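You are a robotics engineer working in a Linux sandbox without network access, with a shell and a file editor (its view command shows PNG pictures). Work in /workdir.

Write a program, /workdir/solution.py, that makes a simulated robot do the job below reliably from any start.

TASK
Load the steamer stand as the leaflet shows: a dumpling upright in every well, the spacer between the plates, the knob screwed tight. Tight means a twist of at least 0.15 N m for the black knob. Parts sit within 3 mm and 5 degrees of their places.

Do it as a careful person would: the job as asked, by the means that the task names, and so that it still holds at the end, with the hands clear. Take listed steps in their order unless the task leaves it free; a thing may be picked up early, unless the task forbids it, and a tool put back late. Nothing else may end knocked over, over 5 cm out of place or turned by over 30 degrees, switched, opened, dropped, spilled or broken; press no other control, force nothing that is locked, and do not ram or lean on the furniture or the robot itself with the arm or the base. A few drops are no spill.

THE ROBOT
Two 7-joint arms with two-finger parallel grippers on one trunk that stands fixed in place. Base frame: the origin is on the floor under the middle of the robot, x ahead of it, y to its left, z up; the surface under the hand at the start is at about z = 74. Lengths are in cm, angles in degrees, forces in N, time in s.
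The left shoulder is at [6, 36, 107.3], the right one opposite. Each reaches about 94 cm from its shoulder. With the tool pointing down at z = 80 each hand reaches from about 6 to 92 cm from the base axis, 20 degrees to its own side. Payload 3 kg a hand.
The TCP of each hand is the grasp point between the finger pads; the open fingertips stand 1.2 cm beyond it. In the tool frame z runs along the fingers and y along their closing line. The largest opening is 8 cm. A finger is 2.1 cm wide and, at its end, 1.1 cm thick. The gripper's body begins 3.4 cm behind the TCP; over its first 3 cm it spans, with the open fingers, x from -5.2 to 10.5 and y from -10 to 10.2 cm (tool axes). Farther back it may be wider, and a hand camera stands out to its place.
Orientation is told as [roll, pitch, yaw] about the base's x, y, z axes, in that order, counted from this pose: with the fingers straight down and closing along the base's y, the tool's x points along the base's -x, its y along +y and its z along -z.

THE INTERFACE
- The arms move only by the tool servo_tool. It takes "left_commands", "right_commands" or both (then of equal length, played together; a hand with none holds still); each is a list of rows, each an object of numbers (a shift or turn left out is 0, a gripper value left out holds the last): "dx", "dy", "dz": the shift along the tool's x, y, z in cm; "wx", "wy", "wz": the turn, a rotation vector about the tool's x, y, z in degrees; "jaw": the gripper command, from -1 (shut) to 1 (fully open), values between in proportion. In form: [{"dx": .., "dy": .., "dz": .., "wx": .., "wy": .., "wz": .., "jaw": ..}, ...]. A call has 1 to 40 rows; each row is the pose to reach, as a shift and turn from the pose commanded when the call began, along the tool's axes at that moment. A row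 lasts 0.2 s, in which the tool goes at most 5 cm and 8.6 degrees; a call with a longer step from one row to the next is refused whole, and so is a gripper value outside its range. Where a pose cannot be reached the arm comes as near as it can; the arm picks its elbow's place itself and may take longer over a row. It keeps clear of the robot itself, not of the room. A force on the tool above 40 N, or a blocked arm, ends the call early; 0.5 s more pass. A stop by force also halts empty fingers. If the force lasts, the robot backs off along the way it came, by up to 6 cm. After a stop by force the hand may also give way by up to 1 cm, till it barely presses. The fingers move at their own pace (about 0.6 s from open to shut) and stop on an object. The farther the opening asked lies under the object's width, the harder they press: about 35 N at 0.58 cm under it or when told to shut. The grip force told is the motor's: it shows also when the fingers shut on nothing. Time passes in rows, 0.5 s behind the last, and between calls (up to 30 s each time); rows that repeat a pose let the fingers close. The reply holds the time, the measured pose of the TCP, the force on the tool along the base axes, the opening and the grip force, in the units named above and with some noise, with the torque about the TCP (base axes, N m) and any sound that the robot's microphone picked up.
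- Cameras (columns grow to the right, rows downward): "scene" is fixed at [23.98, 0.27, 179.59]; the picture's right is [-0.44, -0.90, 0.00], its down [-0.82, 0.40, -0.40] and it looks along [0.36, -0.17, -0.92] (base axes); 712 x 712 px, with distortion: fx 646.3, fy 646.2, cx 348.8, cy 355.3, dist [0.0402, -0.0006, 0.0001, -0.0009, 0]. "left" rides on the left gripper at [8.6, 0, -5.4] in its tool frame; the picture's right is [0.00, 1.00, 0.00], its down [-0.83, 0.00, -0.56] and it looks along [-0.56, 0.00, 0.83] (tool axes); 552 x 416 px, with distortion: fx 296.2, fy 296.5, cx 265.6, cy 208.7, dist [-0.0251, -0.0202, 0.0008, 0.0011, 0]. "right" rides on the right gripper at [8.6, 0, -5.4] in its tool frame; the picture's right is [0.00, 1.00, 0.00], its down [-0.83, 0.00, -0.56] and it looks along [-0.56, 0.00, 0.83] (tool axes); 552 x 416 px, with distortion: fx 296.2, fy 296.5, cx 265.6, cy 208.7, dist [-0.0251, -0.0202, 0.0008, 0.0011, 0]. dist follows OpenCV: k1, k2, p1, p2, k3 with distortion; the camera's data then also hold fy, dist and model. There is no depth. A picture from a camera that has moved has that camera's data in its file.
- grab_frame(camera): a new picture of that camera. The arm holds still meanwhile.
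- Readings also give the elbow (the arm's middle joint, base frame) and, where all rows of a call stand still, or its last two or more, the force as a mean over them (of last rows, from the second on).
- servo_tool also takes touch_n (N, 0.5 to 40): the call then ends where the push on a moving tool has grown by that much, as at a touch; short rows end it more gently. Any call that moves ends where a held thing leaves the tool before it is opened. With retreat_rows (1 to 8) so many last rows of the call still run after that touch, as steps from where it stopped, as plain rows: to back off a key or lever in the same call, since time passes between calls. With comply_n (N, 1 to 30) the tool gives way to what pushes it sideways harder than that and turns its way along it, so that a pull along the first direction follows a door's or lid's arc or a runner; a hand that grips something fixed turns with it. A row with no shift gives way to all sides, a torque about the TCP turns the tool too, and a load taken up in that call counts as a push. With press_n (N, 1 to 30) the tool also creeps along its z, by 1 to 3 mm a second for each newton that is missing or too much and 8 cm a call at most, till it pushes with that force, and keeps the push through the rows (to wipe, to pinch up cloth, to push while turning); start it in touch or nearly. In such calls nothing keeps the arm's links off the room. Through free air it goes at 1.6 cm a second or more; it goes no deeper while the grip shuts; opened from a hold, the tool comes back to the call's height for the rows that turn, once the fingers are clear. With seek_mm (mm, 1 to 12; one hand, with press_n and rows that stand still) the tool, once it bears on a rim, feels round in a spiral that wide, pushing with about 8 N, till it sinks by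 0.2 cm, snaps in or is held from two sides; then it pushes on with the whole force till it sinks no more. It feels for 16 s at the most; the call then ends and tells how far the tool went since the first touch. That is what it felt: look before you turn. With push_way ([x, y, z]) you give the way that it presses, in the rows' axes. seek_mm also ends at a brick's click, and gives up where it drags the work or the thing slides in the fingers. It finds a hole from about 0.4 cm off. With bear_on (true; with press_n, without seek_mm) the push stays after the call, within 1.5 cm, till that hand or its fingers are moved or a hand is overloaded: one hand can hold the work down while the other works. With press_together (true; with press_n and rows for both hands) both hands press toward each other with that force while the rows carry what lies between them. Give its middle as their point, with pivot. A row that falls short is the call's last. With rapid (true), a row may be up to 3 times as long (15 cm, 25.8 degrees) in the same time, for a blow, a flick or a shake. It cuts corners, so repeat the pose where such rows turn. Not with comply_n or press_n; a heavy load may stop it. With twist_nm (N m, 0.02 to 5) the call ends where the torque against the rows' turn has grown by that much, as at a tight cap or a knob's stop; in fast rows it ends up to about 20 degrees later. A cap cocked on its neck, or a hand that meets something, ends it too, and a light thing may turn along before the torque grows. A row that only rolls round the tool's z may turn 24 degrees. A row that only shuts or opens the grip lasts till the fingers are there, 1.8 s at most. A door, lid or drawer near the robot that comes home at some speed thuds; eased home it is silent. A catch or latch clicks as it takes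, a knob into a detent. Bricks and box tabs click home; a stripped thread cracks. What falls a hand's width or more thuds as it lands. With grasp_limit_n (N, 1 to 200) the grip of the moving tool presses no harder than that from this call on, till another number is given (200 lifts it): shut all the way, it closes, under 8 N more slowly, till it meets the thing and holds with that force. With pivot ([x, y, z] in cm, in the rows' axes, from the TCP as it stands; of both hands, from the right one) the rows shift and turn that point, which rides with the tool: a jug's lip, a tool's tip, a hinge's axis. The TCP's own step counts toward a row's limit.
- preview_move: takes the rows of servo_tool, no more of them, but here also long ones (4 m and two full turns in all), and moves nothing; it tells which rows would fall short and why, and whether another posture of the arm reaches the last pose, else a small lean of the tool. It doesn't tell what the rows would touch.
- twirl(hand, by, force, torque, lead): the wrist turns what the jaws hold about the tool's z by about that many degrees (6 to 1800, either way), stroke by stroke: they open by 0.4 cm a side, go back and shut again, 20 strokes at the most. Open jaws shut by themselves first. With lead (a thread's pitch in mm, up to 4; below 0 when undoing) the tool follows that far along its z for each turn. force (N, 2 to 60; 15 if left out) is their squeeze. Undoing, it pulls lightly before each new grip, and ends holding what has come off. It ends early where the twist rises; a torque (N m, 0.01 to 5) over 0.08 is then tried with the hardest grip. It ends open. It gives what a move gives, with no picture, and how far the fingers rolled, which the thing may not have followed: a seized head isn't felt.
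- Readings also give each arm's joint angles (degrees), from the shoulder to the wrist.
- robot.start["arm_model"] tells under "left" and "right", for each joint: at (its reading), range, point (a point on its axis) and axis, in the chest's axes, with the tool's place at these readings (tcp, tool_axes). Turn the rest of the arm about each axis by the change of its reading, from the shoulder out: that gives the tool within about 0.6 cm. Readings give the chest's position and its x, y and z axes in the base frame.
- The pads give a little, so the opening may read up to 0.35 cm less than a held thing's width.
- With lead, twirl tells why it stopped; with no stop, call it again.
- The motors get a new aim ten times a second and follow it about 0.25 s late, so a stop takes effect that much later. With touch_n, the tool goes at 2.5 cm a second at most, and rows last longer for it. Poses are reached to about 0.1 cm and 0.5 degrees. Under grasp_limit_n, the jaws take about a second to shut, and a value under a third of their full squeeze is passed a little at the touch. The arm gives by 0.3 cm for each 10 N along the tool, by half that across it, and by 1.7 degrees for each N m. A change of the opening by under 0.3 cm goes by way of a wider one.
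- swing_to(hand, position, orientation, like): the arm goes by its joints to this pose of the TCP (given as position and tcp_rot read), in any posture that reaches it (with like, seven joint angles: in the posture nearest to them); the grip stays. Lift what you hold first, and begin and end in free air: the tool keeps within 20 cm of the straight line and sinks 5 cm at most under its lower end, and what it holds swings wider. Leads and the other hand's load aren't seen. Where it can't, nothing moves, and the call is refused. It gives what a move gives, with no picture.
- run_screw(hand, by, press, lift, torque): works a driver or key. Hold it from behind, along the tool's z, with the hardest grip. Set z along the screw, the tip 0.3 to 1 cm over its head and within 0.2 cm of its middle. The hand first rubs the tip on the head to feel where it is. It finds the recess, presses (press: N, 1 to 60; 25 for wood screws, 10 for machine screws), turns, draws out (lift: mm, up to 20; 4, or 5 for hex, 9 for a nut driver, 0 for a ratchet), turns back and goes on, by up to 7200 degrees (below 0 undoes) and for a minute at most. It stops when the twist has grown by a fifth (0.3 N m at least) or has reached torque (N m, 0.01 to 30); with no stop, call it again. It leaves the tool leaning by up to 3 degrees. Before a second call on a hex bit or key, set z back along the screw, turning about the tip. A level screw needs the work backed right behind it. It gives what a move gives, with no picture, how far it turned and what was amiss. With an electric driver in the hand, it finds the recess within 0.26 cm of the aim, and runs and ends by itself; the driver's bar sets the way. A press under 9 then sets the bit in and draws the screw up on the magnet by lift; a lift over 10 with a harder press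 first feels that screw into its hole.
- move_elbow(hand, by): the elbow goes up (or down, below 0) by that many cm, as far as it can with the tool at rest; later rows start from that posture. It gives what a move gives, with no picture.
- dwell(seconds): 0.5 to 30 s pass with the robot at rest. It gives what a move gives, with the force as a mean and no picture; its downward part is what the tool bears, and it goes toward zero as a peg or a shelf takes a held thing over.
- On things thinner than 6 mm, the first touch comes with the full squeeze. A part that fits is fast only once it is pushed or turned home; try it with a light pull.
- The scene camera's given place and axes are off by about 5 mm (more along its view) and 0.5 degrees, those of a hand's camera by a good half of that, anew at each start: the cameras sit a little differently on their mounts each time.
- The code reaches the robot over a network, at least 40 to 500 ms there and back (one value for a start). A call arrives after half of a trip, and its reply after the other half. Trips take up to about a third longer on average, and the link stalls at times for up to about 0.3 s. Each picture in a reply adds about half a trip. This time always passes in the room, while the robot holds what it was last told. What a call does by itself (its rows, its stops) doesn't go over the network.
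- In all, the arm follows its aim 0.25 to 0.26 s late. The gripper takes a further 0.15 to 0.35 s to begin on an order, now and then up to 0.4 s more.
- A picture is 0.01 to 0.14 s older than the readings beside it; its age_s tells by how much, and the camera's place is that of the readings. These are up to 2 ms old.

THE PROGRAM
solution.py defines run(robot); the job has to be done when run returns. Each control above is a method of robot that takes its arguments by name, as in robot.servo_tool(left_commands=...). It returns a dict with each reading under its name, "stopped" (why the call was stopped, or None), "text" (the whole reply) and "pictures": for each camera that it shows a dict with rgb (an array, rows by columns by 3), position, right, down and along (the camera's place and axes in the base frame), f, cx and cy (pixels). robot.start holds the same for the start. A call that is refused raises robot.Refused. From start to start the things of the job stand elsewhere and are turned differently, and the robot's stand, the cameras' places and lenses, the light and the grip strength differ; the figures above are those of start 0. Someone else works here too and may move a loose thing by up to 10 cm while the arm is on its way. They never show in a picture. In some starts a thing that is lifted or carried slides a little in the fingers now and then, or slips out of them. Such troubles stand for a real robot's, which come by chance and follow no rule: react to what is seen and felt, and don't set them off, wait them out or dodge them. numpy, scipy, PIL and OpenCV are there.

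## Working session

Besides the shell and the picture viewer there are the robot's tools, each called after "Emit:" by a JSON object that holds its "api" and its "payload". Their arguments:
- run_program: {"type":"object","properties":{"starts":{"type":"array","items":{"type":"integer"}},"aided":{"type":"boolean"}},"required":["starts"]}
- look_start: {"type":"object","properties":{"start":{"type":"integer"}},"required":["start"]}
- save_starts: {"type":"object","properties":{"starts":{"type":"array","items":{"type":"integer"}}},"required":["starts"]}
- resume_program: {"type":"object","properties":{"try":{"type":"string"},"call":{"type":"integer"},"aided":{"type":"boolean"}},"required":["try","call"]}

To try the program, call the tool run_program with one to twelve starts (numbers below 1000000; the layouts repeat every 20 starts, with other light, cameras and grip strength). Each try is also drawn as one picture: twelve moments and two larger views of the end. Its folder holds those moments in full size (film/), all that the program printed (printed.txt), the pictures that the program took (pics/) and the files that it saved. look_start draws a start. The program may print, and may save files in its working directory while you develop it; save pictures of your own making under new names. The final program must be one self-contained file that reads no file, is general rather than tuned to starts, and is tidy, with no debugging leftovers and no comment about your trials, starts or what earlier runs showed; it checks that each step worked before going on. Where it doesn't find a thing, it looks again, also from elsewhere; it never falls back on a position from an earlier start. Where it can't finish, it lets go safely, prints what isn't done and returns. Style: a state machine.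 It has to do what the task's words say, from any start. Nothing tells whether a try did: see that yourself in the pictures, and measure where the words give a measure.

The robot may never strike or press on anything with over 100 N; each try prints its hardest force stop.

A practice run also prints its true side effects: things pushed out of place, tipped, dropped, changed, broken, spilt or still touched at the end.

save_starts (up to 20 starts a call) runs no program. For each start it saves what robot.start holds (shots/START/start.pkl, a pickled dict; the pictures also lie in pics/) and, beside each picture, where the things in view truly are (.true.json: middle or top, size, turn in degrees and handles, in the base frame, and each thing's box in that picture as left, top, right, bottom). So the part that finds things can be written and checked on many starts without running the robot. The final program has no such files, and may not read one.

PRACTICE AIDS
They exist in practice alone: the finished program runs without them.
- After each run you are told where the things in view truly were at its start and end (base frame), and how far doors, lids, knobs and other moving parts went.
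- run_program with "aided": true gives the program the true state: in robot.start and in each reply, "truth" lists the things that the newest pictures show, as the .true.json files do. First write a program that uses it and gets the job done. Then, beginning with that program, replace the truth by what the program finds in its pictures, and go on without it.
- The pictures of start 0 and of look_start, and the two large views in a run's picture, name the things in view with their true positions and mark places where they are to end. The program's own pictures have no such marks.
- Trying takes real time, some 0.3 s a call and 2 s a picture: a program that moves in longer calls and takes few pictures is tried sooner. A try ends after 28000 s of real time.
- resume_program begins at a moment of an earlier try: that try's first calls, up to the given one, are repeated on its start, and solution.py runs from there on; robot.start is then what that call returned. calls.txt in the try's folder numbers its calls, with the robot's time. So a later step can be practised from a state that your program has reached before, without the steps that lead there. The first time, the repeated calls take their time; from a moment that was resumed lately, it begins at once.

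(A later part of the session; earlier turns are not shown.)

```bash
cd /workdir; sed -n 381,730p src/p4_job.py
```

```text
    def carry_to(self, arm, goal_of, yaws=None):
        """Carries a small part over its goal, looking until the stand is found at rest."""
        for _ in range(5):
            yaw = self.best_yaw(arm, goal_of(), yaws)
            self.travel(arm, self.aim(goal_of(), yaw), yaw, self.tilt)
            if self.sight_stack(arm.look()) < 0.5:
                return
        raise Setback('the stand does not come to rest')

    def touch_stud(self, arm, depth):
        """Lowers the carried part over the stud until it is this deep or meets something."""
        arm.settle(self.stand + UP * (STUD_TOP + 1.1), self.offset)
        arm.slide(-1.1 - depth, 0.15, touch_n=3)

    def thread(self, arm, seat):
        """Brings the carried part's bore over the rod, feeling round if it meets the stud's end."""
        self.touch_stud(arm, 1.8)
        if self.load_height(arm) > STUD_TOP - 1.2:
            arm.seek()
        if self.load_height(arm) > STUD_TOP - 1.2:
            raise Setback(f'the {arm.load.name} does not go onto the rod')
        self.origin = self.stand + UP * seat

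    def over_well(self, kind, well):
        """Where a dumpling is let go: as deep in its well as the fingers get."""
        return self.well(*well) + UP * (ON_PLATE.fingertips - kind.fingertips)

    def seat_dumpling(self, arm, well):
        goal = self.over_well(arm.load, well)
        if self.load_place(arm)[2] > goal[2] + 3:
            arm.go(self.aim(goal, arm.yaw) + 2.2 * UP, step=2, touch_n=4)
        arm.settle(goal + 0.8 * UP, self.offset)
        if arm.slide(goal[2] - self.load_place(arm)[2], 0.15, touch_n=1.2):
            arm.slide(0.1, 0.1)
        self.filled.add(well)
        self.let_go(arm)

    def righting_grip(self, arm, part):
        """The yaw and tilt to take a toppled part with, and the tilt that then brings it nearest to upright."""
        lean, yaws, options = np.radians(part.kind.lean), arm.yaws(part.pose), []
        axis = np.cos(lean) * UP + np.sin(lean) * heading(part.pose[3])
        ups = np.array([attitude(0, tilt)[2] for tilt in RIGHTING_TILTS])
        for tilt in RIGHTING_TILTS:
            for yaw, cost in zip(yaws, self.strains(arm, part.kind, part.pose, tilt, yaws)):
                leans = np.degrees(np.arccos(np.clip(ups @ (axis @ attitude(yaw, tilt)), -1, 1)))
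                options += [(cost + max(left, 8) / 15 + (abs(tilt) + abs(after)) / 300, yaw, tilt, after)
                            for left, after in zip(leans, RIGHTING_TILTS)]
        if np.isinf(min(options)[0]):
            raise Setback(f'the hand cannot get at the toppled {part.kind.name}')
        return min(options)[1:]

    def set_aside(self, arm, part):
        """Puts the carried part down where the hand has room; returns that place."""
        spots = (spot for spot in self.free_spots(part, (8, 6, 4), [arm], 72)
                 if self.strains(arm, part.kind, spot, self.tilt, arm.yaws(spot)).min() < 1)
        self.origin = first(spots, f'no place is free for the {part.kind.name}')
        self.set_down(arm, self.origin)
        return self.origin

    def mount_plate(self, tilts, wells_toward):
        """Puts a plate on the rod with a well toward a direction. The other hand watches the stand meanwhile."""
        seat = TIER_SEATS[len(self.tiers)]
        goal = upright(self.stand + UP * seat, wells_toward)
        arm = self.fetch(PLATE, goal, tilts)
        turn = arm.axes.T @ turn_of(upright(self.origin, arm.yaw + self.turn)).as_matrix()
        taken, turn = self.plate_in_hand(arm, self.offset, turn)
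        yaw = self.best_yaw(arm, goal)
        self.rise(arm)

        watcher = self.other(arm)
        watcher.go(self.stand + 28 * heading(100 * watcher.side) + 22 * UP, -80 * watcher.side, -15)
        watched = self.watch_stand(watcher)
        self.travel(arm, self.aim(self.stand, yaw), yaw, self.tilt)
        now, turn = self.plate_in_hand(arm, taken, turn)
        self.offset = self.offset + now - taken
        axes = arm.axes @ turn
        self.tilt = arm.tilt - np.degrees(np.arcsin(axes[:, 2] @ heading(yaw)))
        yaw = arm.yaw - wrap(bearing(axes[:, 0]) - wells_toward, 120)
        arm.go(self.aim(self.stand + UP * (STUD_TOP + 1.3), yaw), yaw, self.tilt)
        self.watch_stand(watcher, watched)

        self.thread(arm, seat)
        self.tiers.append(wells_toward)
        arm.slide(seat + 0.9 - self.load_height(arm), 0.4, touch_n=6)
        self.lower_and_let_go(arm, self.level + seat)
        self.park(watcher)

    def check_top_plate(self):
        view = self.view_stack(self.left)
        pose, _ = measure(view, PLATE, self.top().pose, LOOSELY_ON_ROD)
        if abs(pose[2] - self.top().pose[2]) > 0.5:
            raise Setback('the plate is not on its seat')

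    def grip_knob(self):
        """Grips the knob on the stud with the wrist wound back; returns the arm."""
        arm = self.use(self.left)
        yaw = arm.yaws(self.stand)[-1]
        arm.open(KNOB.gape)
        if span(arm.position, self.stand) < 1.5 and abs(arm.tilt) < 3:
            arm.slide(self.level + KNOB_GRIP + 1.5 - arm.position[2], 1)
            arm.roll(arm.yaw - yaw)
        else:
            self.travel(arm, self.stand, yaw, 0)
        if self.sight_stack(arm.look()) > 1:
            raise Setback('the stand has moved')
        arm.go(self.stand + UP * KNOB_GRIP, yaw, 0, step=1, touch_n=5)
        arm.settle(self.stand + UP * KNOB_GRIP, tolerance=0.1)
        arm.grip(KNOB)
        arm.load = None
        return arm

    def clear_hands(self):
        """Puts back what is held and takes both hands away."""
        for arm in sorted(self.arms, key=lambda arm: arm.load is not None):
            if arm.load is STAND or (arm.load and span(self.load_place(arm), self.origin) < 1):
                self.lower_and_let_go(arm, self.origin[2])
            elif arm.load:
                self.set_down(arm, self.origin)
            elif arm.position[2] < self.level + TRAVEL - 1 and arm.read('opening') < 5:
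                arm.open(max(arm.read('opening') + 1, 4))
            self.park(arm)

    # ------------------------------------------------------------ the states

    def begin(self):
        for arm in self.arms:
            self.park(arm)
        self.look_over_table()
        return self.calibrate

    def calibrate(self):
        """Finds how each hand's camera sits on its mount, and the board's height, from views of the stand."""
        levels = []
        for arm in (self.right, self.left):
            self.use(arm).open(8)
            views = []
            for turn, tilt, ahead, aside in CALIBRATION_VIEWS:
                yaw = arm.outward(self.stand) + turn
                self.travel(arm, self.stand - ahead * heading(yaw) - aside * heading(yaw + 90), yaw, tilt, extra=1)
                arm.slide(0, 1)
                views.append(arm.look())
                places = [place for _, place in views[-1].spots(STAND, grid(self.stand, 10, 10), self.level)]
                if not places or span(places[0], self.stand) > 2.5:
                    raise Setback('the stand has moved')
            pose, mount, score = fit(views, STAND.shape, upright(self.stand), (2, 2, 2, 0, 0, 0),
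                                     (24, 12, 6, 3, 2, 2), MOUNT_SLACK)
            if score < 0.8:
                raise Setback('the views of the stand do not agree')
            levels.append(pose[2])
            arm.mount, self.stand = mount, pose[:3]
        self.level = self.stand[2] = np.mean(levels)
        for part in self.loose:
            part.pose[2] = self.level
        return self.make_room

    def make_room(self):
        """Moves the stand a little where it is too far for one hand or too close to another part."""
        far = max(span(self.stand, arm.shoulder) for arm in self.arms) > 76.5
        crowded = any(span(part.pose, self.stand) < PLATE.radius + part.kind.radius + (1 if part.kind is PLATE else 3)
                      for part in self.loose)
        if far or crowded:
            spot = first(self.free_spots(self.top(), [PLATE.radius + 3.5], self.arms, 75.5), 'no place is free for the stand')
            self.shift(min(self.arms, key=lambda arm: span(arm.shoulder, self.stand)), self.top(), spot)
        return self.lower_plate

    def lower_plate(self):
        if not self.tiers:
            self.view_stack(self.left)
            self.mount_plate((ROD_TILT,), self.right.outward(self.stand) + 60)
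        self.check_top_plate()
        return self.dumplings

    def dumplings(self):
        """Puts one more dumpling into the top plate."""
        tier = len(self.tiers) - 1
        for well in [(tier, k) for k in range(3) if (tier, k) not in self.filled][:1]:
            arm = self.fetch(DUMPLING, self.over_well(DUMPLING, well), DUMPLING.tilts)
            self.carry_to(arm, lambda: self.over_well(DUMPLING, well))
            self.seat_dumpling(arm, well)
        return self.check_wells

    def check_wells(self):
        """Sets right a dumpling that is off the middle of its well."""
        arm, tier = self.right, len(self.tiers) - 1
        view = self.view_stack(arm)
        for well in [well for well in self.filled if well[0] == tier]:
            pose, score = measure(view, ON_PLATE, upright(self.well(*well)), doubt=0.6)
            if score < 0.35:
                raise Setback('a dumpling does not stand in its well')
            if span(pose, self.well(*well)) > 0.25:
                part = Part(ON_PLATE, pose)
                self.grasp(arm, part, *self.grip_in_place(arm, part, ON_PLATE.tilts))
                arm.slide(0.8, 0.4)
                self.seat_dumpling(arm, well)
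                return self.check_wells
        if len(self.filled) < 3 * len(self.tiers):
            return self.dumplings
        if not tier:
            return self.spacer
        return self.finish if self.tight else self.screw if self.knob_on else self.knob

    def spacer(self):
        self.spacer_on = self.sits_on_rod(self.view_stack(self.right), SPACER, SPACER_SEAT)
        if self.spacer_on:
            return self.upper_plate
        arm = self.fetch(SPACER, self.stand + UP * SPACER_RELEASE, SPACER.tilts)
        self.carry_to(arm, lambda: self.stand + UP * SPACER_RELEASE)
        self.thread(arm, SPACER_RELEASE + 0.8)
        arm.slide(SPACER_RELEASE - self.load_height(arm), 0.4, touch_n=4)
        self.let_go(arm)
        return self.spacer

    def upper_plate(self):
        if len(self.tiers) < 2:
            self.view_stack(self.left)
            self.mount_plate(PLATE.tilts[:4], self.tiers[0] + STAGGER)
        self.check_top_plate()
        return self.stagger

    def stagger(self):
        """Turns the upper plate until its wells stand between those of the lower one."""
        error = wrap(self.tiers[1] - self.tiers[0] - STAGGER, 120)
        if abs(error) < 2:
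            return self.dumplings
        arm = self.use(self.left)
        self.grasp(arm, self.top(), *self.grip_in_place(arm, self.top(), (0, -8)))
        arm.slide(0.3, 0.3)
        arm.go(arm.position, arm.yaw - error)
        self.lower_and_let_go(arm, self.origin[2])
        return self.upper_plate

    def knob(self):
        """Sets the knob on the stud and turns it until its thread holds against a light pull."""
        arm = self.fetch(KNOB, self.stand + UP * STUD_TOP, (0,))
        self.carry_to(arm, lambda: self.stand + UP * STUD_TOP, arm.yaws(self.stand)[-1:])
        self.touch_stud(arm, 1.0)
        arm.roll(STROKE, press_n=3)
        if not arm.slide(1.0, 0.1, touch_n=5):
            raise Setback('the thread of the knob has not caught')
        self.knob_on = True
        arm.open(KNOB.gape)
        return self.screw

    def screw(self):
        """One stroke on the knob, which ends early where the knob meets its seat."""
        arm = self.grip_knob()
        seated = arm.roll(STROKE, wait=1, press_n=4, twist_nm=SEATED_NM)
        arm.open(KNOB.gape)
        return self.tighten if seated else self.screw

    def tighten(self):
        """Turns slowly until the torque is reached, pressing down so that the stand does not turn along."""
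        arm = self.grip_knob()
        press = min(0.5 * arm.read('finger_force'), 15)
        torque = TIGHT_NM[min(self.goes, len(TIGHT_NM) - 1)]
        self.goes += 1
        if arm.roll(40, pace=2, wait=5, press_n=press, twist_nm=torque) and 'torque grew' in arm.readings['stopped']:
            arm.roll(4, pace=2, press_n=press)
            self.tight = True
        arm.open(KNOB.gape)
        return self.check_knob if self.tight else self.screw

    def check_knob(self):
        if not self.sits_on_rod(self.view_stack(self.left), KNOB, KNOB_SEAT):
            raise Setback('the knob is not on its seat')
        return self.check_wells

    def finish(self):
        self.clear_hands()
        print('The steamer stand is loaded and its knob is tight.')

    def recover(self):
        self.clear_hands()
        self.look_over_table()
        return self.stand_up if self.suspect else self.gather_strays

    def stand_up(self):
        """Takes a toppled part across its axis and sets it down with the hand leaning the other way."""
        suspect, self.suspect = self.suspect, None
        place = min([part.pose for part in self.on_board(suspect.kind) if span(part.pose, suspect.pose) < 4] or [suspect.pose],
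                    key=lambda pose: span(pose, suspect.pose))
        arm = self.arm_for(suspect)
        part = toppled(self.circle(arm, place, back=8, tilt=-15), suspect.kind, place)
        if not part:
            return self.gather_strays
        yaw, tilt, after = self.righting_grip(arm, part)
        self.grasp(arm, part, yaw, tilt)
        self.tilt, self.offset = after, -part.kind.grip_height(after) * UP @ attitude(0, after)
        self.suspect = Part(suspect.kind, upright(self.set_aside(arm, part)))
        return self.recover

    def gather_strays(self):
        """Looks on and round the plates for dumplings that have fallen there, and puts them back on the board."""
        short = len(self.on_board(DUMPLING)) < self.wanted()[DUMPLING]
        self.view_stack(self.right)
        tier = len(self.tiers) - 1
        seated = {well: self.well(*well) for well in self.filled if well[0] == tier}
        for plate in [self.top()] * bool(self.tiers) + self.on_board(PLATE) * short:
            arm = self.arm_for(plate)
            for score, place in dumplings_about(self.circle(arm, plate.pose), plate.pose, self.level):
                known = [well for well in seated if span(place, seated[well]) < 1.5]
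                if known:
                    del seated[known[0]]
                elif score > (0.3 if short else 0.42) and all(span(place, part.pose) > 2.5 for part in self.loose):
                    part = Part(ON_PLATE if place[2] > self.level else DUMPLING, upright(place))
                    yaw, tilt = self.grip_in_place(arm, part, part.kind.tilts)
                    self.hover(arm, part, yaw, tilt)
                    self.straddle(arm, part, yaw, tilt)
                    self.close_on(arm, part, tilt)
                    self.suspect = Part(DUMPLING, upright(self.set_aside(arm, part)))
                    return self.recover
        if seated:
            self.filled -= seated.keys()
            self.interrupted = self.dumplings
            return self.recover
        return self.interrupted

    def give_up(self):
        for _ in range(3):
            with suppress(Setback, self.left.robot.Refused):
                self.clear_hands()
        missing = [f'{kind.name} ({count})' for kind, count in self.wanted().items() if count]
        print(f'Not done. Still to be loaded: {", ".join(missing) or "nothing"}.',
              'The last check failed.' if self.tight else 'The knob is not tight.')

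    def after_setback(self, state, trouble):
        print(f'{state.__name__}: {trouble}')
        self.setbacks += 1
        if state not in (self.recover, self.stand_up, self.gather_strays):
            self.interrupted = state
        return self.recover if self.setbacks <= MAX_SETBACKS else self.give_up


def run(robot):
    job = Job(robot)
    state = job.begin
    for _ in range(MAX_STEPS):
        try:
            state = state()
        except (Setback, robot.Refused) as trouble:
            state = job.after_setback(state, trouble)
        if state is None:
            return
    job.give_up()
```

```bash
cd /workdir; cat src/harness.py; cat src/x_slip.py; cat dev/lg; cat dev/show.py; cat dev/mont.py; ls runs | tail -30; ls dev
```

```text
# ======== practice harness (not part of the final program)
import pickle, traceback, sys
np.set_printoptions(precision=2, suppress=True, linewidth=200)
_run = run
_LOG = None; _T = [0.0]; _TRUTH = [None]; _SHOTS = []
MAX_SETBACKS = 16
def _log(*a): print('%6.1f' % _T[0], *a, file=_LOG, flush=True)
def _near(name, p):
    ts = [t for t in _TRUTH[0] or [] if t['name'].endswith(name) and 'centre' in t]
    if not ts: return None
    return min(ts, key=lambda t: np.linalg.norm(np.r_[t['centre'][:2], t['foot_top_z'][0]] - p[:3]))
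def _caller():
    return '/'.join(f.name for f in traceback.extract_stack() if f.filename == __file__ or 'solution' in f.filename if not f.name.startswith(('_', '<', 'run', 'servo', 'follow')))
class _Proxy:
    def __init__(s, robot): s.r = robot; s.start = robot.start; s.Refused = robot.Refused; s.job = None
    def __getattr__(s, name):
        def _call(**kw):
            rep = getattr(s.r, name)(**kw)
            if 't' in rep: _T[0] = rep['t']
            if rep.get('truth') is not None: _TRUTH[0] = rep['truth']
            if name == 'grab_frame':
                c = kw['camera']; arm = getattr(s.job, c, None)
                _SHOTS.append((_caller(), c, dict(rep, t=_T[0], mount=arm.mount.copy() if arm else None, wood=arm.wood if arm else None, load=arm.load.name if arm and arm.load else None, state={k: v for k, v in s.job.left.readings.items() if k not in ('pictures', 'arm_model', 'truth')})))
                _log('PIC', len(_SHOTS) - 1, c, _caller())
            else:
                h = 'left' if 'left_commands' in kw or kw.get('hand') == 'left' or name == 'dwell' else 'right'
                extra = [x[:110] for x in rep['text'].split('\n') if not x.startswith(('t:', 'left_', 'right_', 'chest', 'left joints', 'right joints', 'stops so'))]
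                arm = getattr(s.job, h); held = ''
                if arm.load and 'position' in str(rep.keys()):
                    p = np.array(rep[h + '_position']); t = _near(arm.load.name, p - [0, 0, 2.5])
                    r = rep[h + '_tcp_rot']
                    if t: held = 'HELD %s tilt %s yaw %.0f' % ((np.array(t['centre']) - p) @ attitude(r[2], r[1], r[0]), t['tilt'], wrap(t['yaw'] - r[2]))
                if any(w in _caller() for w in ('screw','tighten','check_knob')):
                    k, st = (_near(n, np.array(rep[h + '_position'])) for n in ('knob', 'stand'))
                    if k and st: held += ' REL %.0f stand %.0f z %.1f' % (wrap(k['yaw'] - st['yaw']), st['yaw'], k['foot_top_z'][0])
                _log(h[0], _caller(), rep[h + '_position'], rep[h + '_tcp_rot'], 'F', rep[h + '_contact_force'], 'Tz', rep[h + '_torque'][2], 'op', rep[h + '_opening'], 'ff', rep[h + '_finger_force'], 'J', np.int32(rep[h + '_joint angles']), 'E%.0f' % rep[h + '_elbow'][2], held, extra or '')
            return rep
        return _call
_measure = measure
def measure(view, kind, pose, *a, **k):
    out, score = _measure(view, kind, pose, *a, **k)
    t = _near(kind.name, out); s = ''
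    if t: s = 'ERR %s yaw %.1f tilt %s' % (out[:3] - np.r_[t['centre'][:2], t['foot_top_z'][0]], wrap(out[3] - t['yaw'] - 90, 120) if kind is PLATE else 0, t['tilt'])
    _log('   MEAS', _caller().split('/')[-2], kind.name, out, 'score %.2f' % score, 'from guess %.2f' % span(out, pose), s)
    return out, score
_init = Job.__init__
def _jobinit(self, robot): _init(self, robot); robot.job = self; _hook(self)
Job.__init__ = _jobinit
def _hook(job): pass
_sinit = Setback.__init__
def _setback(self, *a): _sinit(self, *a); _log('SETBACK', *a, _caller())
Setback.__init__ = _setback
_tp = toppled
def toppled(views, kind, place):
    out = _tp(views, kind, place); t = _near(kind.name, place)
    _log('   TOPPLED?', _caller().split('/')[-2], out and (out.kind.lean, out.pose[:4]), len(views), 'truth tilt', t and t['tilt'], t and t['centre'])
    return out
_da = dumplings_about
def dumplings_about(views, plate, level):
    out = _da(views, plate, level)
    _log('   ROUND', [('%.2f' % s, p, '%.1f' % span(_near('dumpling', p)['centre'], p) if _near('dumpling', p) else '') for s, p in out])
    return out
_fit = fit
def fit(views, *a, **k):
    out = _fit(views, *a, **k)
    if len(views) > 3: _log('   CAL', out[0], out[1], out[2], (_near('stand', out[0]) or {}).get('centre'))
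    return out
def run(robot):
    global _LOG
    _LOG = open('log.txt', 'w'); proxy = _Proxy(robot)
    try: _run(proxy)
    except Exception: traceback.print_exc(file=_LOG); print(traceback.format_exc()[-700:])
    finally:
        j = proxy.job
        _log('TRUTH', [(t['name'].split()[-1], t['centre'], t['yaw'], t['tilt']) for t in _TRUTH[0] or [] if 'tilt' in t])
        _log('END', j.stand, j.level, j.tiers, j.filled); _LOG.close(); pickle.dump(_SHOTS, open('shots.pkl', 'wb'))

# experiment: forced drops of dumplings
def _hook(job):
    normal=job.carry_to; count=[0]; rng=[None]
    def carry_to(arm,goal_of,yaws=None):
        if rng[0] is None: rng[0]=np.random.default_rng(int(abs(job.stand[0]*100)))
        if arm.load is DUMPLING:
            count[0]+=1
            if count[0] in (2,4,6):
                if count[0]==4: job.travel(arm,job.stand+rng[0].uniform(3,6)*heading(rng[0].uniform(0,360)),arm.yaw,0)
                else:
                    here=arm.position; job.rise(arm)
                    inward=job.stand-here; inward[2]=0
                    arm.go(here*FLAT+inward*rng[0].uniform(0,0.3)+UP*(job.level+TRAVEL),arm.yaw,job.tilt+(45 if arm.strainless(job) else -22))
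                    arm.go(arm.position-UP*8)
                arm.open(6); arm.servo([{}]*5)
                raise Setback('forced drop')
        return normal(arm,goal_of,yaws)
    job.carry_to=carry_to
    job.upper_plate.__func__
    Arm.strainless=lambda arm,job: np.isfinite(strain(arm,arm.position-UP*8,arm.yaw,job.tilt+45,6,job.obstacles(arm.position)))
#!/bin/bash
# lg RUN T0 T1 [width] : compact log
sed -e 's/lower_plate\/mount_plate/LP/; s/upper_plate\/mount_plate/UP/; s/fetch\/take\///; s/dumplings\//d\//; s/stopped in row \([0-9]*\) ([a-z]* hand)/STOP\1/; s/the force on the tool changed by as much as was asked; the commanded pose.*/touch/; s/the torque grew by the amount asked.*/torque/; s/, /,/g; s/  */ /g' /workdir/runs/$1/log.txt | { [ -n "$J" ] && cat || sed -e 's/ J \[[^]]*\] E[0-9]*//'; } | awk -v a=$2 -v b=$3 '$1>=a && $1<=b' | cut -c1-${4:-200}
import sys,pickle
from mont import *
def load(run): return pickle.load(open('/workdir/runs/%s/shots.pkl'%run,'rb'))
def show(S,idx,cols=4,out='a.png',scale=1.0):
    mont([S[i][2]['pictures'][S[i][1]]['rgb'][:,:,::-1] for i in idx],cols,out,scale,labels=['%d %s %s'%(i,S[i][0],S[i][1]) for i in idx])
if __name__=='__main__':
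    S=load(sys.argv[1])
    if len(sys.argv)==2: print([(i,s[0],s[1][0]) for i,s in enumerate(S)])
    else: show(S,eval(sys.argv[2]),int(sys.argv[3]) if len(sys.argv)>3 else 3)
import sys, cv2, numpy as np
def mont(files, cols, out, scale=1.0, crop=None, labels=None):
    ims=[]
    for i,f in enumerate(files):
        im=cv2.imread(f) if isinstance(f,str) else f
        if crop: im=im[crop[1]:crop[3],crop[0]:crop[2]]
        if scale!=1: im=cv2.resize(im,None,fx=scale,fy=scale,interpolation=cv2.INTER_AREA if scale<1 else cv2.INTER_CUBIC)
        im=im.copy()
        if labels: cv2.putText(im,str(labels[i]),(4,16),0,0.5,(0,255,255),1)
        ims.append(im)
    h=max(i.shape[0] for i in ims); w=max(i.shape[1] for i in ims)
    rows=(len(ims)+cols-1)//cols
    M=np.zeros((rows*h,cols*w,3),np.uint8)
    for k,im in enumerate(ims):
        M[k//cols*h:k//cols*h+im.shape[0],k%cols*w:k%cols*w+im.shape[1]]=im
    cv2.imwrite(out,M)
023_start5
023_start6
023_start7
023_start8
023_start9
024_start1
025_start1
025_start11
025_start12
025_start4
025_start5
025_start6
026_start1
026_start12
026_start5
027_start11
027_start15
027_start16
027_start17
027_start18
027_start19
028_start20
028_start22
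028_start27
028_start33
028_start39
029_start19
029_start23
029_start30
029_start36
a.png
b.png
ba0.py
c.png
cols.py
corr3_left.npy
data.py
det.py
geo.py
lg
lib0.py
lib1.py
lib2.py
mont.py
mounts_left.pkl
o1.txt
o2.txt
prof.py
proto1.py
proto2.py
show.py
t1.py
t10.py
t11.py
t12.py
t13.py
t14.py
t15.py
t16.py
t17.py
t18.py
t19.py
t2.py
t20.py
t21.py
t22.py
t23.py
t24.py
t3.py
t4.py
t5.py
t6.py
t7.py
t8.py
t9.py
t_cap.py
t_data.py
t_knob.py
tv.py
```

```bash
cd /workdir; cat runs/029_start30/printed.txt | head -40; grep -n -E "SETBACK|TOPPLED|ROUND|TRUTH" runs/029_start30/log.txt | cut -c1-330
```

```text
dumplings: forced drop
dumplings: forced drop
dumplings: the dumpling is not where it was
dumplings: the dumpling is not where it was
gather_strays: the hand cannot get at the dumpling
dumplings: the dumpling is not where it was
dumplings: the dumpling is not where it was
gather_strays: the hand cannot get at the dumpling
gather_strays: the hand cannot get at the dumpling
gather_strays: the hand cannot get at the dumpling
gather_strays: the hand cannot get at the dumpling
gather_strays: the hand cannot get at the dumpling
dumplings: the dumpling is not where it was
gather_strays: the hand cannot get at the dumpling
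dumplings: the dumpling is not where it was
dumplings: the dumpling is not where it was
dumplings: the dumpling is not where it was
Not done. Still to be loaded: plate (1), knob (1), spacer (1), dumpling (4). The knob is not tight.
105: 194.6    TOPPLED? grasp None 3 truth tilt 0 [45.0, -14.0, 76.9]
133: 242.4    TOPPLED? grasp None 3 truth tilt 0 [56.5, -15.7, 76.9]
141: 259.8 SETBACK forced drop dumplings/carry_to
161: 302.5    ROUND [('0.45', array([50.12,  6.61, 77.55]), '0.1'), ('0.24', array([48.37, -1.14, 77.55]), '7.8')]
172: 319.7    TOPPLED? grasp None 3 truth tilt 0 [57.3, -15.3, 76.9]
199: 362.2    TOPPLED? grasp None 3 truth tilt 0 [55.0, -23.5, 76.9]
206: 377.4 SETBACK forced drop dumplings/carry_to
232: 435.3    ROUND [('0.56', array([47.41, -1.1 , 77.55]), '0.1'), ('0.46', array([50.16,  6.65, 77.55]), '0.1'), ('0.42', array([47.91,  3.65, 77.55]), '0.2'), ('0.24', array([55.41, -0.35, 77.55]), '7.9')]
238: 448.3 SETBACK the dumpling is not where it was dumplings/fetch/take/sight
272: 529.5    ROUND [('0.53', array([47.43, -1.13, 77.55]), '0.1'), ('0.47', array([50.18,  6.62, 77.55]), '0.1'), ('0.41', array([47.93,  3.62, 77.55]), '0.2')]
277: 541.0 SETBACK the dumpling is not where it was dumplings/fetch/take/sight
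311: 622.3    ROUND [('0.52', array([47.43, -0.88, 77.55]), '0.1'), ('0.43', array([47.93,  3.62, 77.55]), '0.2'), ('0.42', array([50.18,  6.62, 77.55]), '0.1')]
312: 622.3 SETBACK the hand cannot get at the dumpling gather_strays/grip_in_place
340: 689.4    ROUND [('0.57', array([47.44, -1.09, 77.55]), '0.1'), ('0.44', array([50.19,  6.66, 77.55]), '0.0'), ('0.42', array([47.94,  3.66, 77.55]), '0.2'), ('0.24', array([55.44, -0.34, 77.55]), '8.0')]
346: 703.5 SETBACK the dumpling is not where it was dumplings/fetch/take/sight
380: 783.6    ROUND [('0.52', array([47.45, -1.12, 77.55]), '0.1'), ('0.42', array([50.2 ,  6.63, 77.55]), '0.1'), ('0.41', array([47.95,  3.63, 77.55]), '0.2')]
385: 795.1 SETBACK the dumpling is not where it was dumplings/fetch/take/sight
411: 852.9    ROUND [('0.55', array([47.46, -1.13, 77.55]), '0.1'), ('0.44', array([50.21,  6.62, 77.55]), '0.1'), ('0.44', array([47.96,  3.62, 77.55]), '0.2')]
412: 852.9 SETBACK the hand cannot get at the dumpling gather_strays/grip_in_place
437: 910.6    ROUND [('0.54', array([47.43, -1.11, 77.55]), '0.1'), ('0.47', array([50.18,  6.64, 77.55]), '0.1'), ('0.43', array([47.93,  3.64, 77.55]), '0.2')]
438: 910.6 SETBACK the hand cannot get at the dumpling gather_strays/grip_in_place
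463: 971.2    ROUND [('0.56', array([47.42, -0.89, 77.55]), '0.1'), ('0.45', array([50.17,  6.61, 77.55]), '0.1'), ('0.43', array([47.92,  3.61, 77.55]), '0.2')]
464: 971.2 SETBACK the hand cannot get at the dumpling gather_strays/grip_in_place
500:1062.7    ROUND [('0.54', array([47.43, -1.11, 77.55]), '0.1'), ('0.45', array([50.18,  6.64, 77.55]), '0.1'), ('0.44', array([47.93,  3.64, 77.55]), '0.2')]
501:1062.7 SETBACK the hand cannot get at the dumpling gather_strays/grip_in_place
534:1146.7    ROUND [('0.54', array([47.45, -1.1 , 77.55]), '0.1'), ('0.45', array([47.95,  3.65, 77.55]), '0.2'), ('0.43', array([50.2 ,  6.65, 77.55]), '0.0'), ('0.23', array([55.45, -0.35, 77.55]), '8.0')]
535:1146.7 SETBACK the hand cannot get at the dumpling gather_strays/grip_in_place
568:1232.7    ROUND [('0.57', array([47.42, -1.1 , 77.55]), '0.1'), ('0.44', array([50.17,  6.65, 77.55]), '0.1'), ('0.41', array([47.92,  3.65, 77.55]), '0.2'), ('0.23', array([55.42, -0.35, 77.55]), '8.0')]
573:1244.8 SETBACK the dumpling is not where it was dumplings/fetch/take/sight
607:1328.2    ROUND [('0.53', array([47.45, -1.11, 77.55]), '0.1'), ('0.43', array([50.2 ,  6.64, 77.55]), '0.1'), ('0.43', array([47.95,  3.64, 77.55]), '0.2')]
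608:1328.2 SETBACK the hand cannot get at the dumpling gather_strays/grip_in_place
644:1416.3    ROUND [('0.53', array([47.44, -1.1 , 77.55]), '0.1'), ('0.44', array([50.19,  6.65, 77.55]), '0.1'), ('0.41', array([47.94,  3.65, 77.55]), '0.2')]
649:1429.7 SETBACK the dumpling is not where it was dumplings/fetch/take/sight
683:1511.3    ROUND [('0.53', array([47.42, -1.11, 77.55]), '0.1'), ('0.43', array([50.17,  6.64, 77.55]), '0.1'), ('0.42', array([47.92,  3.64, 77.55]), '0.2')]
688:1523.5 SETBACK the dumpling is not where it was dumplings/fetch/take/sight
714:1582.6    ROUND [('0.56', array([47.43, -1.12, 77.55]), '0.1'), ('0.49', array([50.18,  6.63, 77.55]), '0.1'), ('0.42', array([47.93,  3.63, 77.55]), '0.2')]
720:1597.0 SETBACK the dumpling is not where it was dumplings/fetch/take/sight
722:1600.9 TRUTH [('stand', [50.9, 2.0, 81.4], -90.0, 0), ('plate', [64.5, 19.0, 76.8], -90.0, 0), ('dumpling', [50.2, 6.7, 79.4], -47.0, 2), ('dumpling', [45.0, -23.5, 76.9], -53.0, 0), ('dumpling', [46.6, -33.1, 76.9], -119.0, 0), ('plate', [50.9, 1.9, 79.0], 131.0, 2), ('dumpling', [47.5, -1.0, 79.5], 1.0, 2), ('dumpling', [4
```

```bash
cd /workdir; cat runs/029_start19/printed.txt | head -40; grep -n -E "SETBACK|TOPPLED|ROUND|TRUTH" runs/029_start19/log.txt | cut -c1-330
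```

```text
dumplings: forced drop
dumplings: the dumpling does not stand upright
stand_up: the dumpling slipped out of the fingers
dumplings: forced drop
gather_strays: the dumpling slipped out of the fingers
dumplings: forced drop
dumplings: the dumpling does not stand upright
dumplings: the hand cannot get at the dumpling
dumplings: the hand cannot get at the dumpling
dumplings: the hand cannot get at the dumpling
dumplings: the hand cannot get at the dumpling
dumplings: the hand cannot get at the dumpling
dumplings: the hand cannot get at the dumpling
dumplings: the hand cannot get at the dumpling
dumplings: the hand cannot get at the dumpling
dumplings: the hand cannot get at the dumpling
dumplings: the hand cannot get at the dumpling
Not done. Still to be loaded: knob (1), dumpling (1). The knob is not tight.
103: 160.1    TOPPLED? grasp None 3 truth tilt 0 [65.0, -9.0, 76.9]
129: 200.9    TOPPLED? grasp None 3 truth tilt 0 [55.0, -9.0, 76.9]
137: 216.0 SETBACK forced drop dumplings/carry_to
157: 253.8    ROUND [('0.51', array([60.36, 11.61, 77.54]), '0.1'), ('0.22', array([71.86, 18.86, 75.04]), '13.5'), ('0.22', array([57.36,  4.36, 77.54]), '7.9')]
168: 270.3    TOPPLED? grasp (49, array([ 57.24,  -6.31,  75.04, 244.85])) 3 truth tilt 124 [57.8, -5.8, 76.4]
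169: 270.3 SETBACK the dumpling does not stand upright dumplings/fetch/take/grasp
186: 304.5    TOPPLED? stand_up (124, array([57.37, -6.15, 75.04, 38.09])) 3 truth tilt 124 [57.8, -5.8, 76.4]
220: 379.4    TOPPLED? stand_up (124, array([56.94, -7.48, 75.04, 95.75])) 3 truth tilt 124 [56.9, -7.0, 76.4]
252: 450.2    TOPPLED? stand_up (124, array([ 58.41,  -8.27,  75.04, 138.29])) 3 truth tilt 124 [58.1, -8.0, 76.4]
264: 476.9 SETBACK the dumpling slipped out of the fingers stand_up/set_aside/set_down/travel/rise/go
282: 509.6    ROUND [('0.48', array([60.35, 11.62, 77.54]), '0.1'), ('0.35', array([53.35,  1.37, 75.04]), '0.4'), ('0.22', array([71.85, 18.87, 75.04]), '13.5')]
298: 532.2    TOPPLED? grasp None 3 truth tilt 0 [65.0, -18.5, 76.9]
327: 581.3    TOPPLED? grasp None 3 truth tilt 0 [55.0, -18.5, 76.9]
334: 594.3 SETBACK forced drop dumplings/carry_to
368: 668.7    ROUND [('0.49', array([57.09,  4.36, 77.54]), '0.1'), ('0.49', array([60.59, 11.61, 77.54]), '0.1'), ('0.44', array([60.34,  1.86, 77.54]), '0.2'), ('0.35', array([53.34,  1.36, 75.04]), '0.4'), ('0.22', array([71.34, 18.86, 75.04]), '13.0')]
376: 689.9 SETBACK the dumpling slipped out of the fingers gather_strays/set_aside/set_down/travel/go
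394: 722.4    ROUND [('0.55', array([57.33,  4.35, 77.54]), '0.1'), ('0.49', array([60.58, 11.6 , 77.54]), '0.1'), ('0.37', array([53.33,  1.35, 75.04]), '0.5'), ('0.22', array([71.33, 18.85, 75.04]), '13.0')]
406: 742.7    TOPPLED? grasp None 3 truth tilt 0 [61.0, -8.3, 76.9]
440: 783.6    TOPPLED? grasp None 3 truth tilt 0 [75.0, -7.7, 76.1]
510: 886.1    TOPPLED? grasp None 3 truth tilt 0 [64.2, -26.1, 76.9]
518: 899.7 SETBACK forced drop dumplings/carry_to
538: 934.1    ROUND [('0.23', array([57.13,  8.29, 83.34]), '4.0')]
549: 951.6    TOPPLED? grasp (49, array([ 66.63, -26.37,  75.04, 172.62])) 3 truth tilt 124 [67.3, -26.4, 76.4]
550: 951.6 SETBACK the dumpling does not stand upright dumplings/fetch/take/grasp
566: 982.0    TOPPLED? stand_up (124, array([ 66.84, -26.42,  75.04,   2.24])) 3 truth tilt 124 [67.3, -26.4, 76.4]
599:1051.2    TOPPLED? stand_up (49, array([ 66.75, -26.94,  75.04, 248.74])) 3 truth tilt 49 [66.6, -27.3, 77.2]
630:1113.5    TOPPLED? stand_up None 3 truth tilt 0 [66.9, -27.0, 76.9]
640:1132.1    ROUND [('0.24', array([57.1 ,  8.29, 83.34]), '4.0')]
652:1149.8    TOPPLED? grasp None 3 truth tilt 0 [66.9, -27.0, 76.9]
682:1195.3    TOPPLED? grasp None 3 truth tilt 0 [55.0, -28.0, 76.9]
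700:1219.7 SETBACK the hand cannot get at the dumpling dumplings/fetch/shift
718:1253.9    ROUND [('0.58', array([61.87,  2.61, 83.34]), '0.1'), ('0.54', array([56.62,  8.86, 83.34]), '0.1')]
719:1253.9 SETBACK the hand cannot get at the dumpling dumplings/fetch/shift
736:1290.8    ROUND [('0.58', array([61.89,  2.6 , 83.34]), '0.1'), ('0.57', array([56.64,  8.85, 83.34]), '0.1'), ('0.22', array([53.64,  1.35, 75.04]), '0.5')]
737:1290.8 SETBACK the hand cannot get at the dumpling dumplings/fetch/shift
754:1328.5    ROUND [('0.57', array([56.63,  8.85, 83.34]), '0.1'), ('0.55', array([61.88,  2.6 , 83.34]), '0.1'), ('0.23', array([53.63,  1.35, 75.04]), '0.5')]
755:1328.5 SETBACK the hand cannot get at the dumpling dumplings/fetch/shift
772:1365.0    ROUND [('0.59', array([61.86,  2.62, 83.34]), '0.1'), ('0.53', array([56.61,  8.87, 83.34]), '0.1'), ('0.24', array([53.61,  1.37, 75.04]), '0.5')]
773:1365.0 SETBACK the hand cannot get at the dumpling dumplings/fetch/shift
790:1401.7    ROUND [('0.58', array([56.63,  8.85, 83.34]), '0.1'), ('0.55', array([61.88,  2.6 , 83.34]), '0.1'), ('0.22', array([53.63,  1.35, 75.04]), '0.5')]
791:1401.7 SETBACK the hand cannot get at the dumpling dumplings/fetch/shift
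808:1440.1    ROUND [('0.58', array([61.87,  2.6 , 83.34]), '0.1'), ('0.54', array([56.62,  8.85, 83.34]), '0.1'), ('0.23', array([53.62,  1.35, 75.04]), '0.5')]
809:1440.1 SETBACK the hand cannot get at the dumpling dumplings/fetch/shift
829:1482.5    ROUND [('0.57', array([61.85,  2.61, 83.34]), '0.1'), ('0.53', array([56.6 ,  8.86, 83.34]), '0.1'), ('0.23', array([53.6 ,  1.36, 75.04]), '0.5')]
830:1482.5 SETBACK the hand cannot get at the dumpling dumplings/fetch/shift
847:1520.3    ROUND [('0.54', array([61.85,  2.59, 83.34]), '0.1'), ('0.53', array([56.6 ,  8.84, 83.34]), '0.1'), ('0.23', array([53.6 ,  1.34, 75.04]), '0.5')]
848:1520.3 SETBACK the hand cannot get at the dumpling dumplings/fetch/shift
865:1559.4    ROUND [('0.58', array([61.85,  2.6 , 83.34]), '0.1'), ('0.56', array([56.6 ,  8.85, 83.34]), '0.1'), ('0.23', array([53.6 ,  1.35, 75.04]), '0.5')]
866:1559.4 SETBACK the hand cannot get at the dumpling dumplings/fetch/shift
868:1567.5 TRUTH [('stand', [61.1, 7.1, 81.4], -90.0, 0), ('plate', [61.1, 7.1, 84.8], -171.0, 0), ('dumpling', [53.4, 1.8, 76.4], 57.0, 124), ('dumpling', [65.4, 5.4, 79.5], -81.0, 0), ('dumpling', [61.8, 2.7, 85.3], -111.0, 0), ('plate', [61.1, 7.1, 79.0], 8.0, 0), ('dumpling', [60.6, 11.5, 79.5], 27.0, 0), ('dumpling', [57.2,
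```

```bash
cd /workdir; dev/lg 029_start30 377 450 220 | grep -v "^ *[0-9.]* [lr] .*look_over_table/\(go\|park\|open\)" | head -50; tail -2 runs/029_start30/log.txt | cut -c1-900
```

```text
 377.4 r d/carry_to [47.65,3.84,92.65] [0.2,0.2,4.3] F [0.0,0.8,-0.3] Tz -0.02 op 5.99 ff 0.1 
 377.4 SETBACK forced drop d/carry_to
 381.7 r recover/clear_hands/park/go [59.19,-50.91,103.2] [-0.1,0.1,0.2] F [-0.4,-0.7,0.2] Tz -0.01 op 5.99 ff 0.1 
 384.6 PIC 47 left recover/look_over_table/look
 389.5 PIC 48 right recover/look_over_table/look
 394.0 PIC 49 left recover/look_over_table/look
 396.6 PIC 50 right recover/look_over_table/look
 404.5 PIC 51 left recover/look_over_table/look
 407.6 PIC 52 right recover/look_over_table/look
 422.8 r gather_strays/view_stack/travel/go [51.81,1.89,95.6] [0.1,9.9,-4.9] F [-0.2,0.1,-0.2] Tz 0.03 op 7.98 ff 0.0 
 422.8 PIC 53 right gather_strays/view_stack/look
 422.8 MEAS search plate [ 50.91 1.9 77.35 100.83 -1.46 -0.91] score 1.00 from guess 0.04 ERR [ 0.01 -0. 0.55] yaw -0.2 tilt 2
 426.6 r gather_strays/circle/travel/go [50.99,1.87,92.44] [0.0,0.1,-40.0] F [-0.6,-0.6,-0.8] Tz 0.01 op 7.98 ff 0.0 
 426.6 PIC 54 right gather_strays/circle/look
 430.9 r gather_strays/circle/travel/go [50.97,1.94,92.49] [-0.1,0.0,40.4] F [0.7,1.0,-0.2] Tz 0.01 op 7.98 ff 0.1 
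 430.9 PIC 55 right gather_strays/circle/look
 435.3 r gather_strays/circle/travel/go [50.92,1.89,92.41] [-0.2,0.3,120.2] F [0.4,-0.7,-0.1] Tz -0.02 op 7.98 ff 0.1 
 435.3 PIC 56 right gather_strays/circle/look
 435.3 ROUND [('0.56',array([47.41,-1.1 ,77.55]),'0.1'),('0.46',array([50.16, 6.65,77.55]),'0.1'),('0.42',array([47.91, 3.65,77.55]),'0.2'),('0.24',array([55.41,-0.35,77.55]),'7.9')]
 443.8 r d/use/park/go [58.91,-51.06,102.96] [0.3,0.3,0.1] F [0.0,0.2,0.0] Tz 0.01 op 7.98 ff 0.0 
 445.2 l d/open [59.15,51.14,103.26] [0.3,0.0,-0.2] F [-0.4,0.2,-0.3] Tz 0.04 op 6.01 ff 0.0 
 448.3 l d/travel/go [46.64,19.09,92.65] [-0.2,14.8,17.7] F [-0.5,-0.2,0.8] Tz 0.04 op 6.01 ff 0.0 
 448.3 PIC 57 left d/sight/look
 448.3 MEAS sight dumpling [46.45 19.16 75.05 0. 0. 0. ] score 0.00 from guess 0.20 ERR [-3.75 12.46 -2.35] yaw 0.0 tilt 2
 448.3 SETBACK the dumpling is not where it was d/sight
1600.9 TRUTH [('stand', [50.9, 2.0, 81.4], -90.0, 0), ('plate', [64.5, 19.0, 76.8], -90.0, 0), ('dumpling', [50.2, 6.7, 79.4], -47.0, 2), ('dumpling', [45.0, -23.5, 76.9], -53.0, 0), ('dumpling', [46.6, -33.1, 76.9], -119.0, 0), ('plate', [50.9, 1.9, 79.0], 131.0, 2), ('dumpling', [47.5, -1.0, 79.5], 1.0, 2), ('dumpling', [48.1, 3.7, 80.4], -53.0, 2), ('dumpling', [55.0, -33.0, 76.9], -16.0, 0), ('spacer', [68.4, -14.4, 76.1], 86.0, 0), ('knob', [67.0, 37.0, 76.4], -90.0, 0), ('basin', [59.5, 60.7, 76.5], -90.0, 0)]
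1600.9 END [50.93  1.88 75.05] 75.048986853798 [np.float64(100.77485263633788)] {(0, 1), (0, 0)}
```

```bash
cd /workdir/dev; python show.py 029_start30 "[47,49,51,52,55,57]" 3
```

```text
(no output)
```

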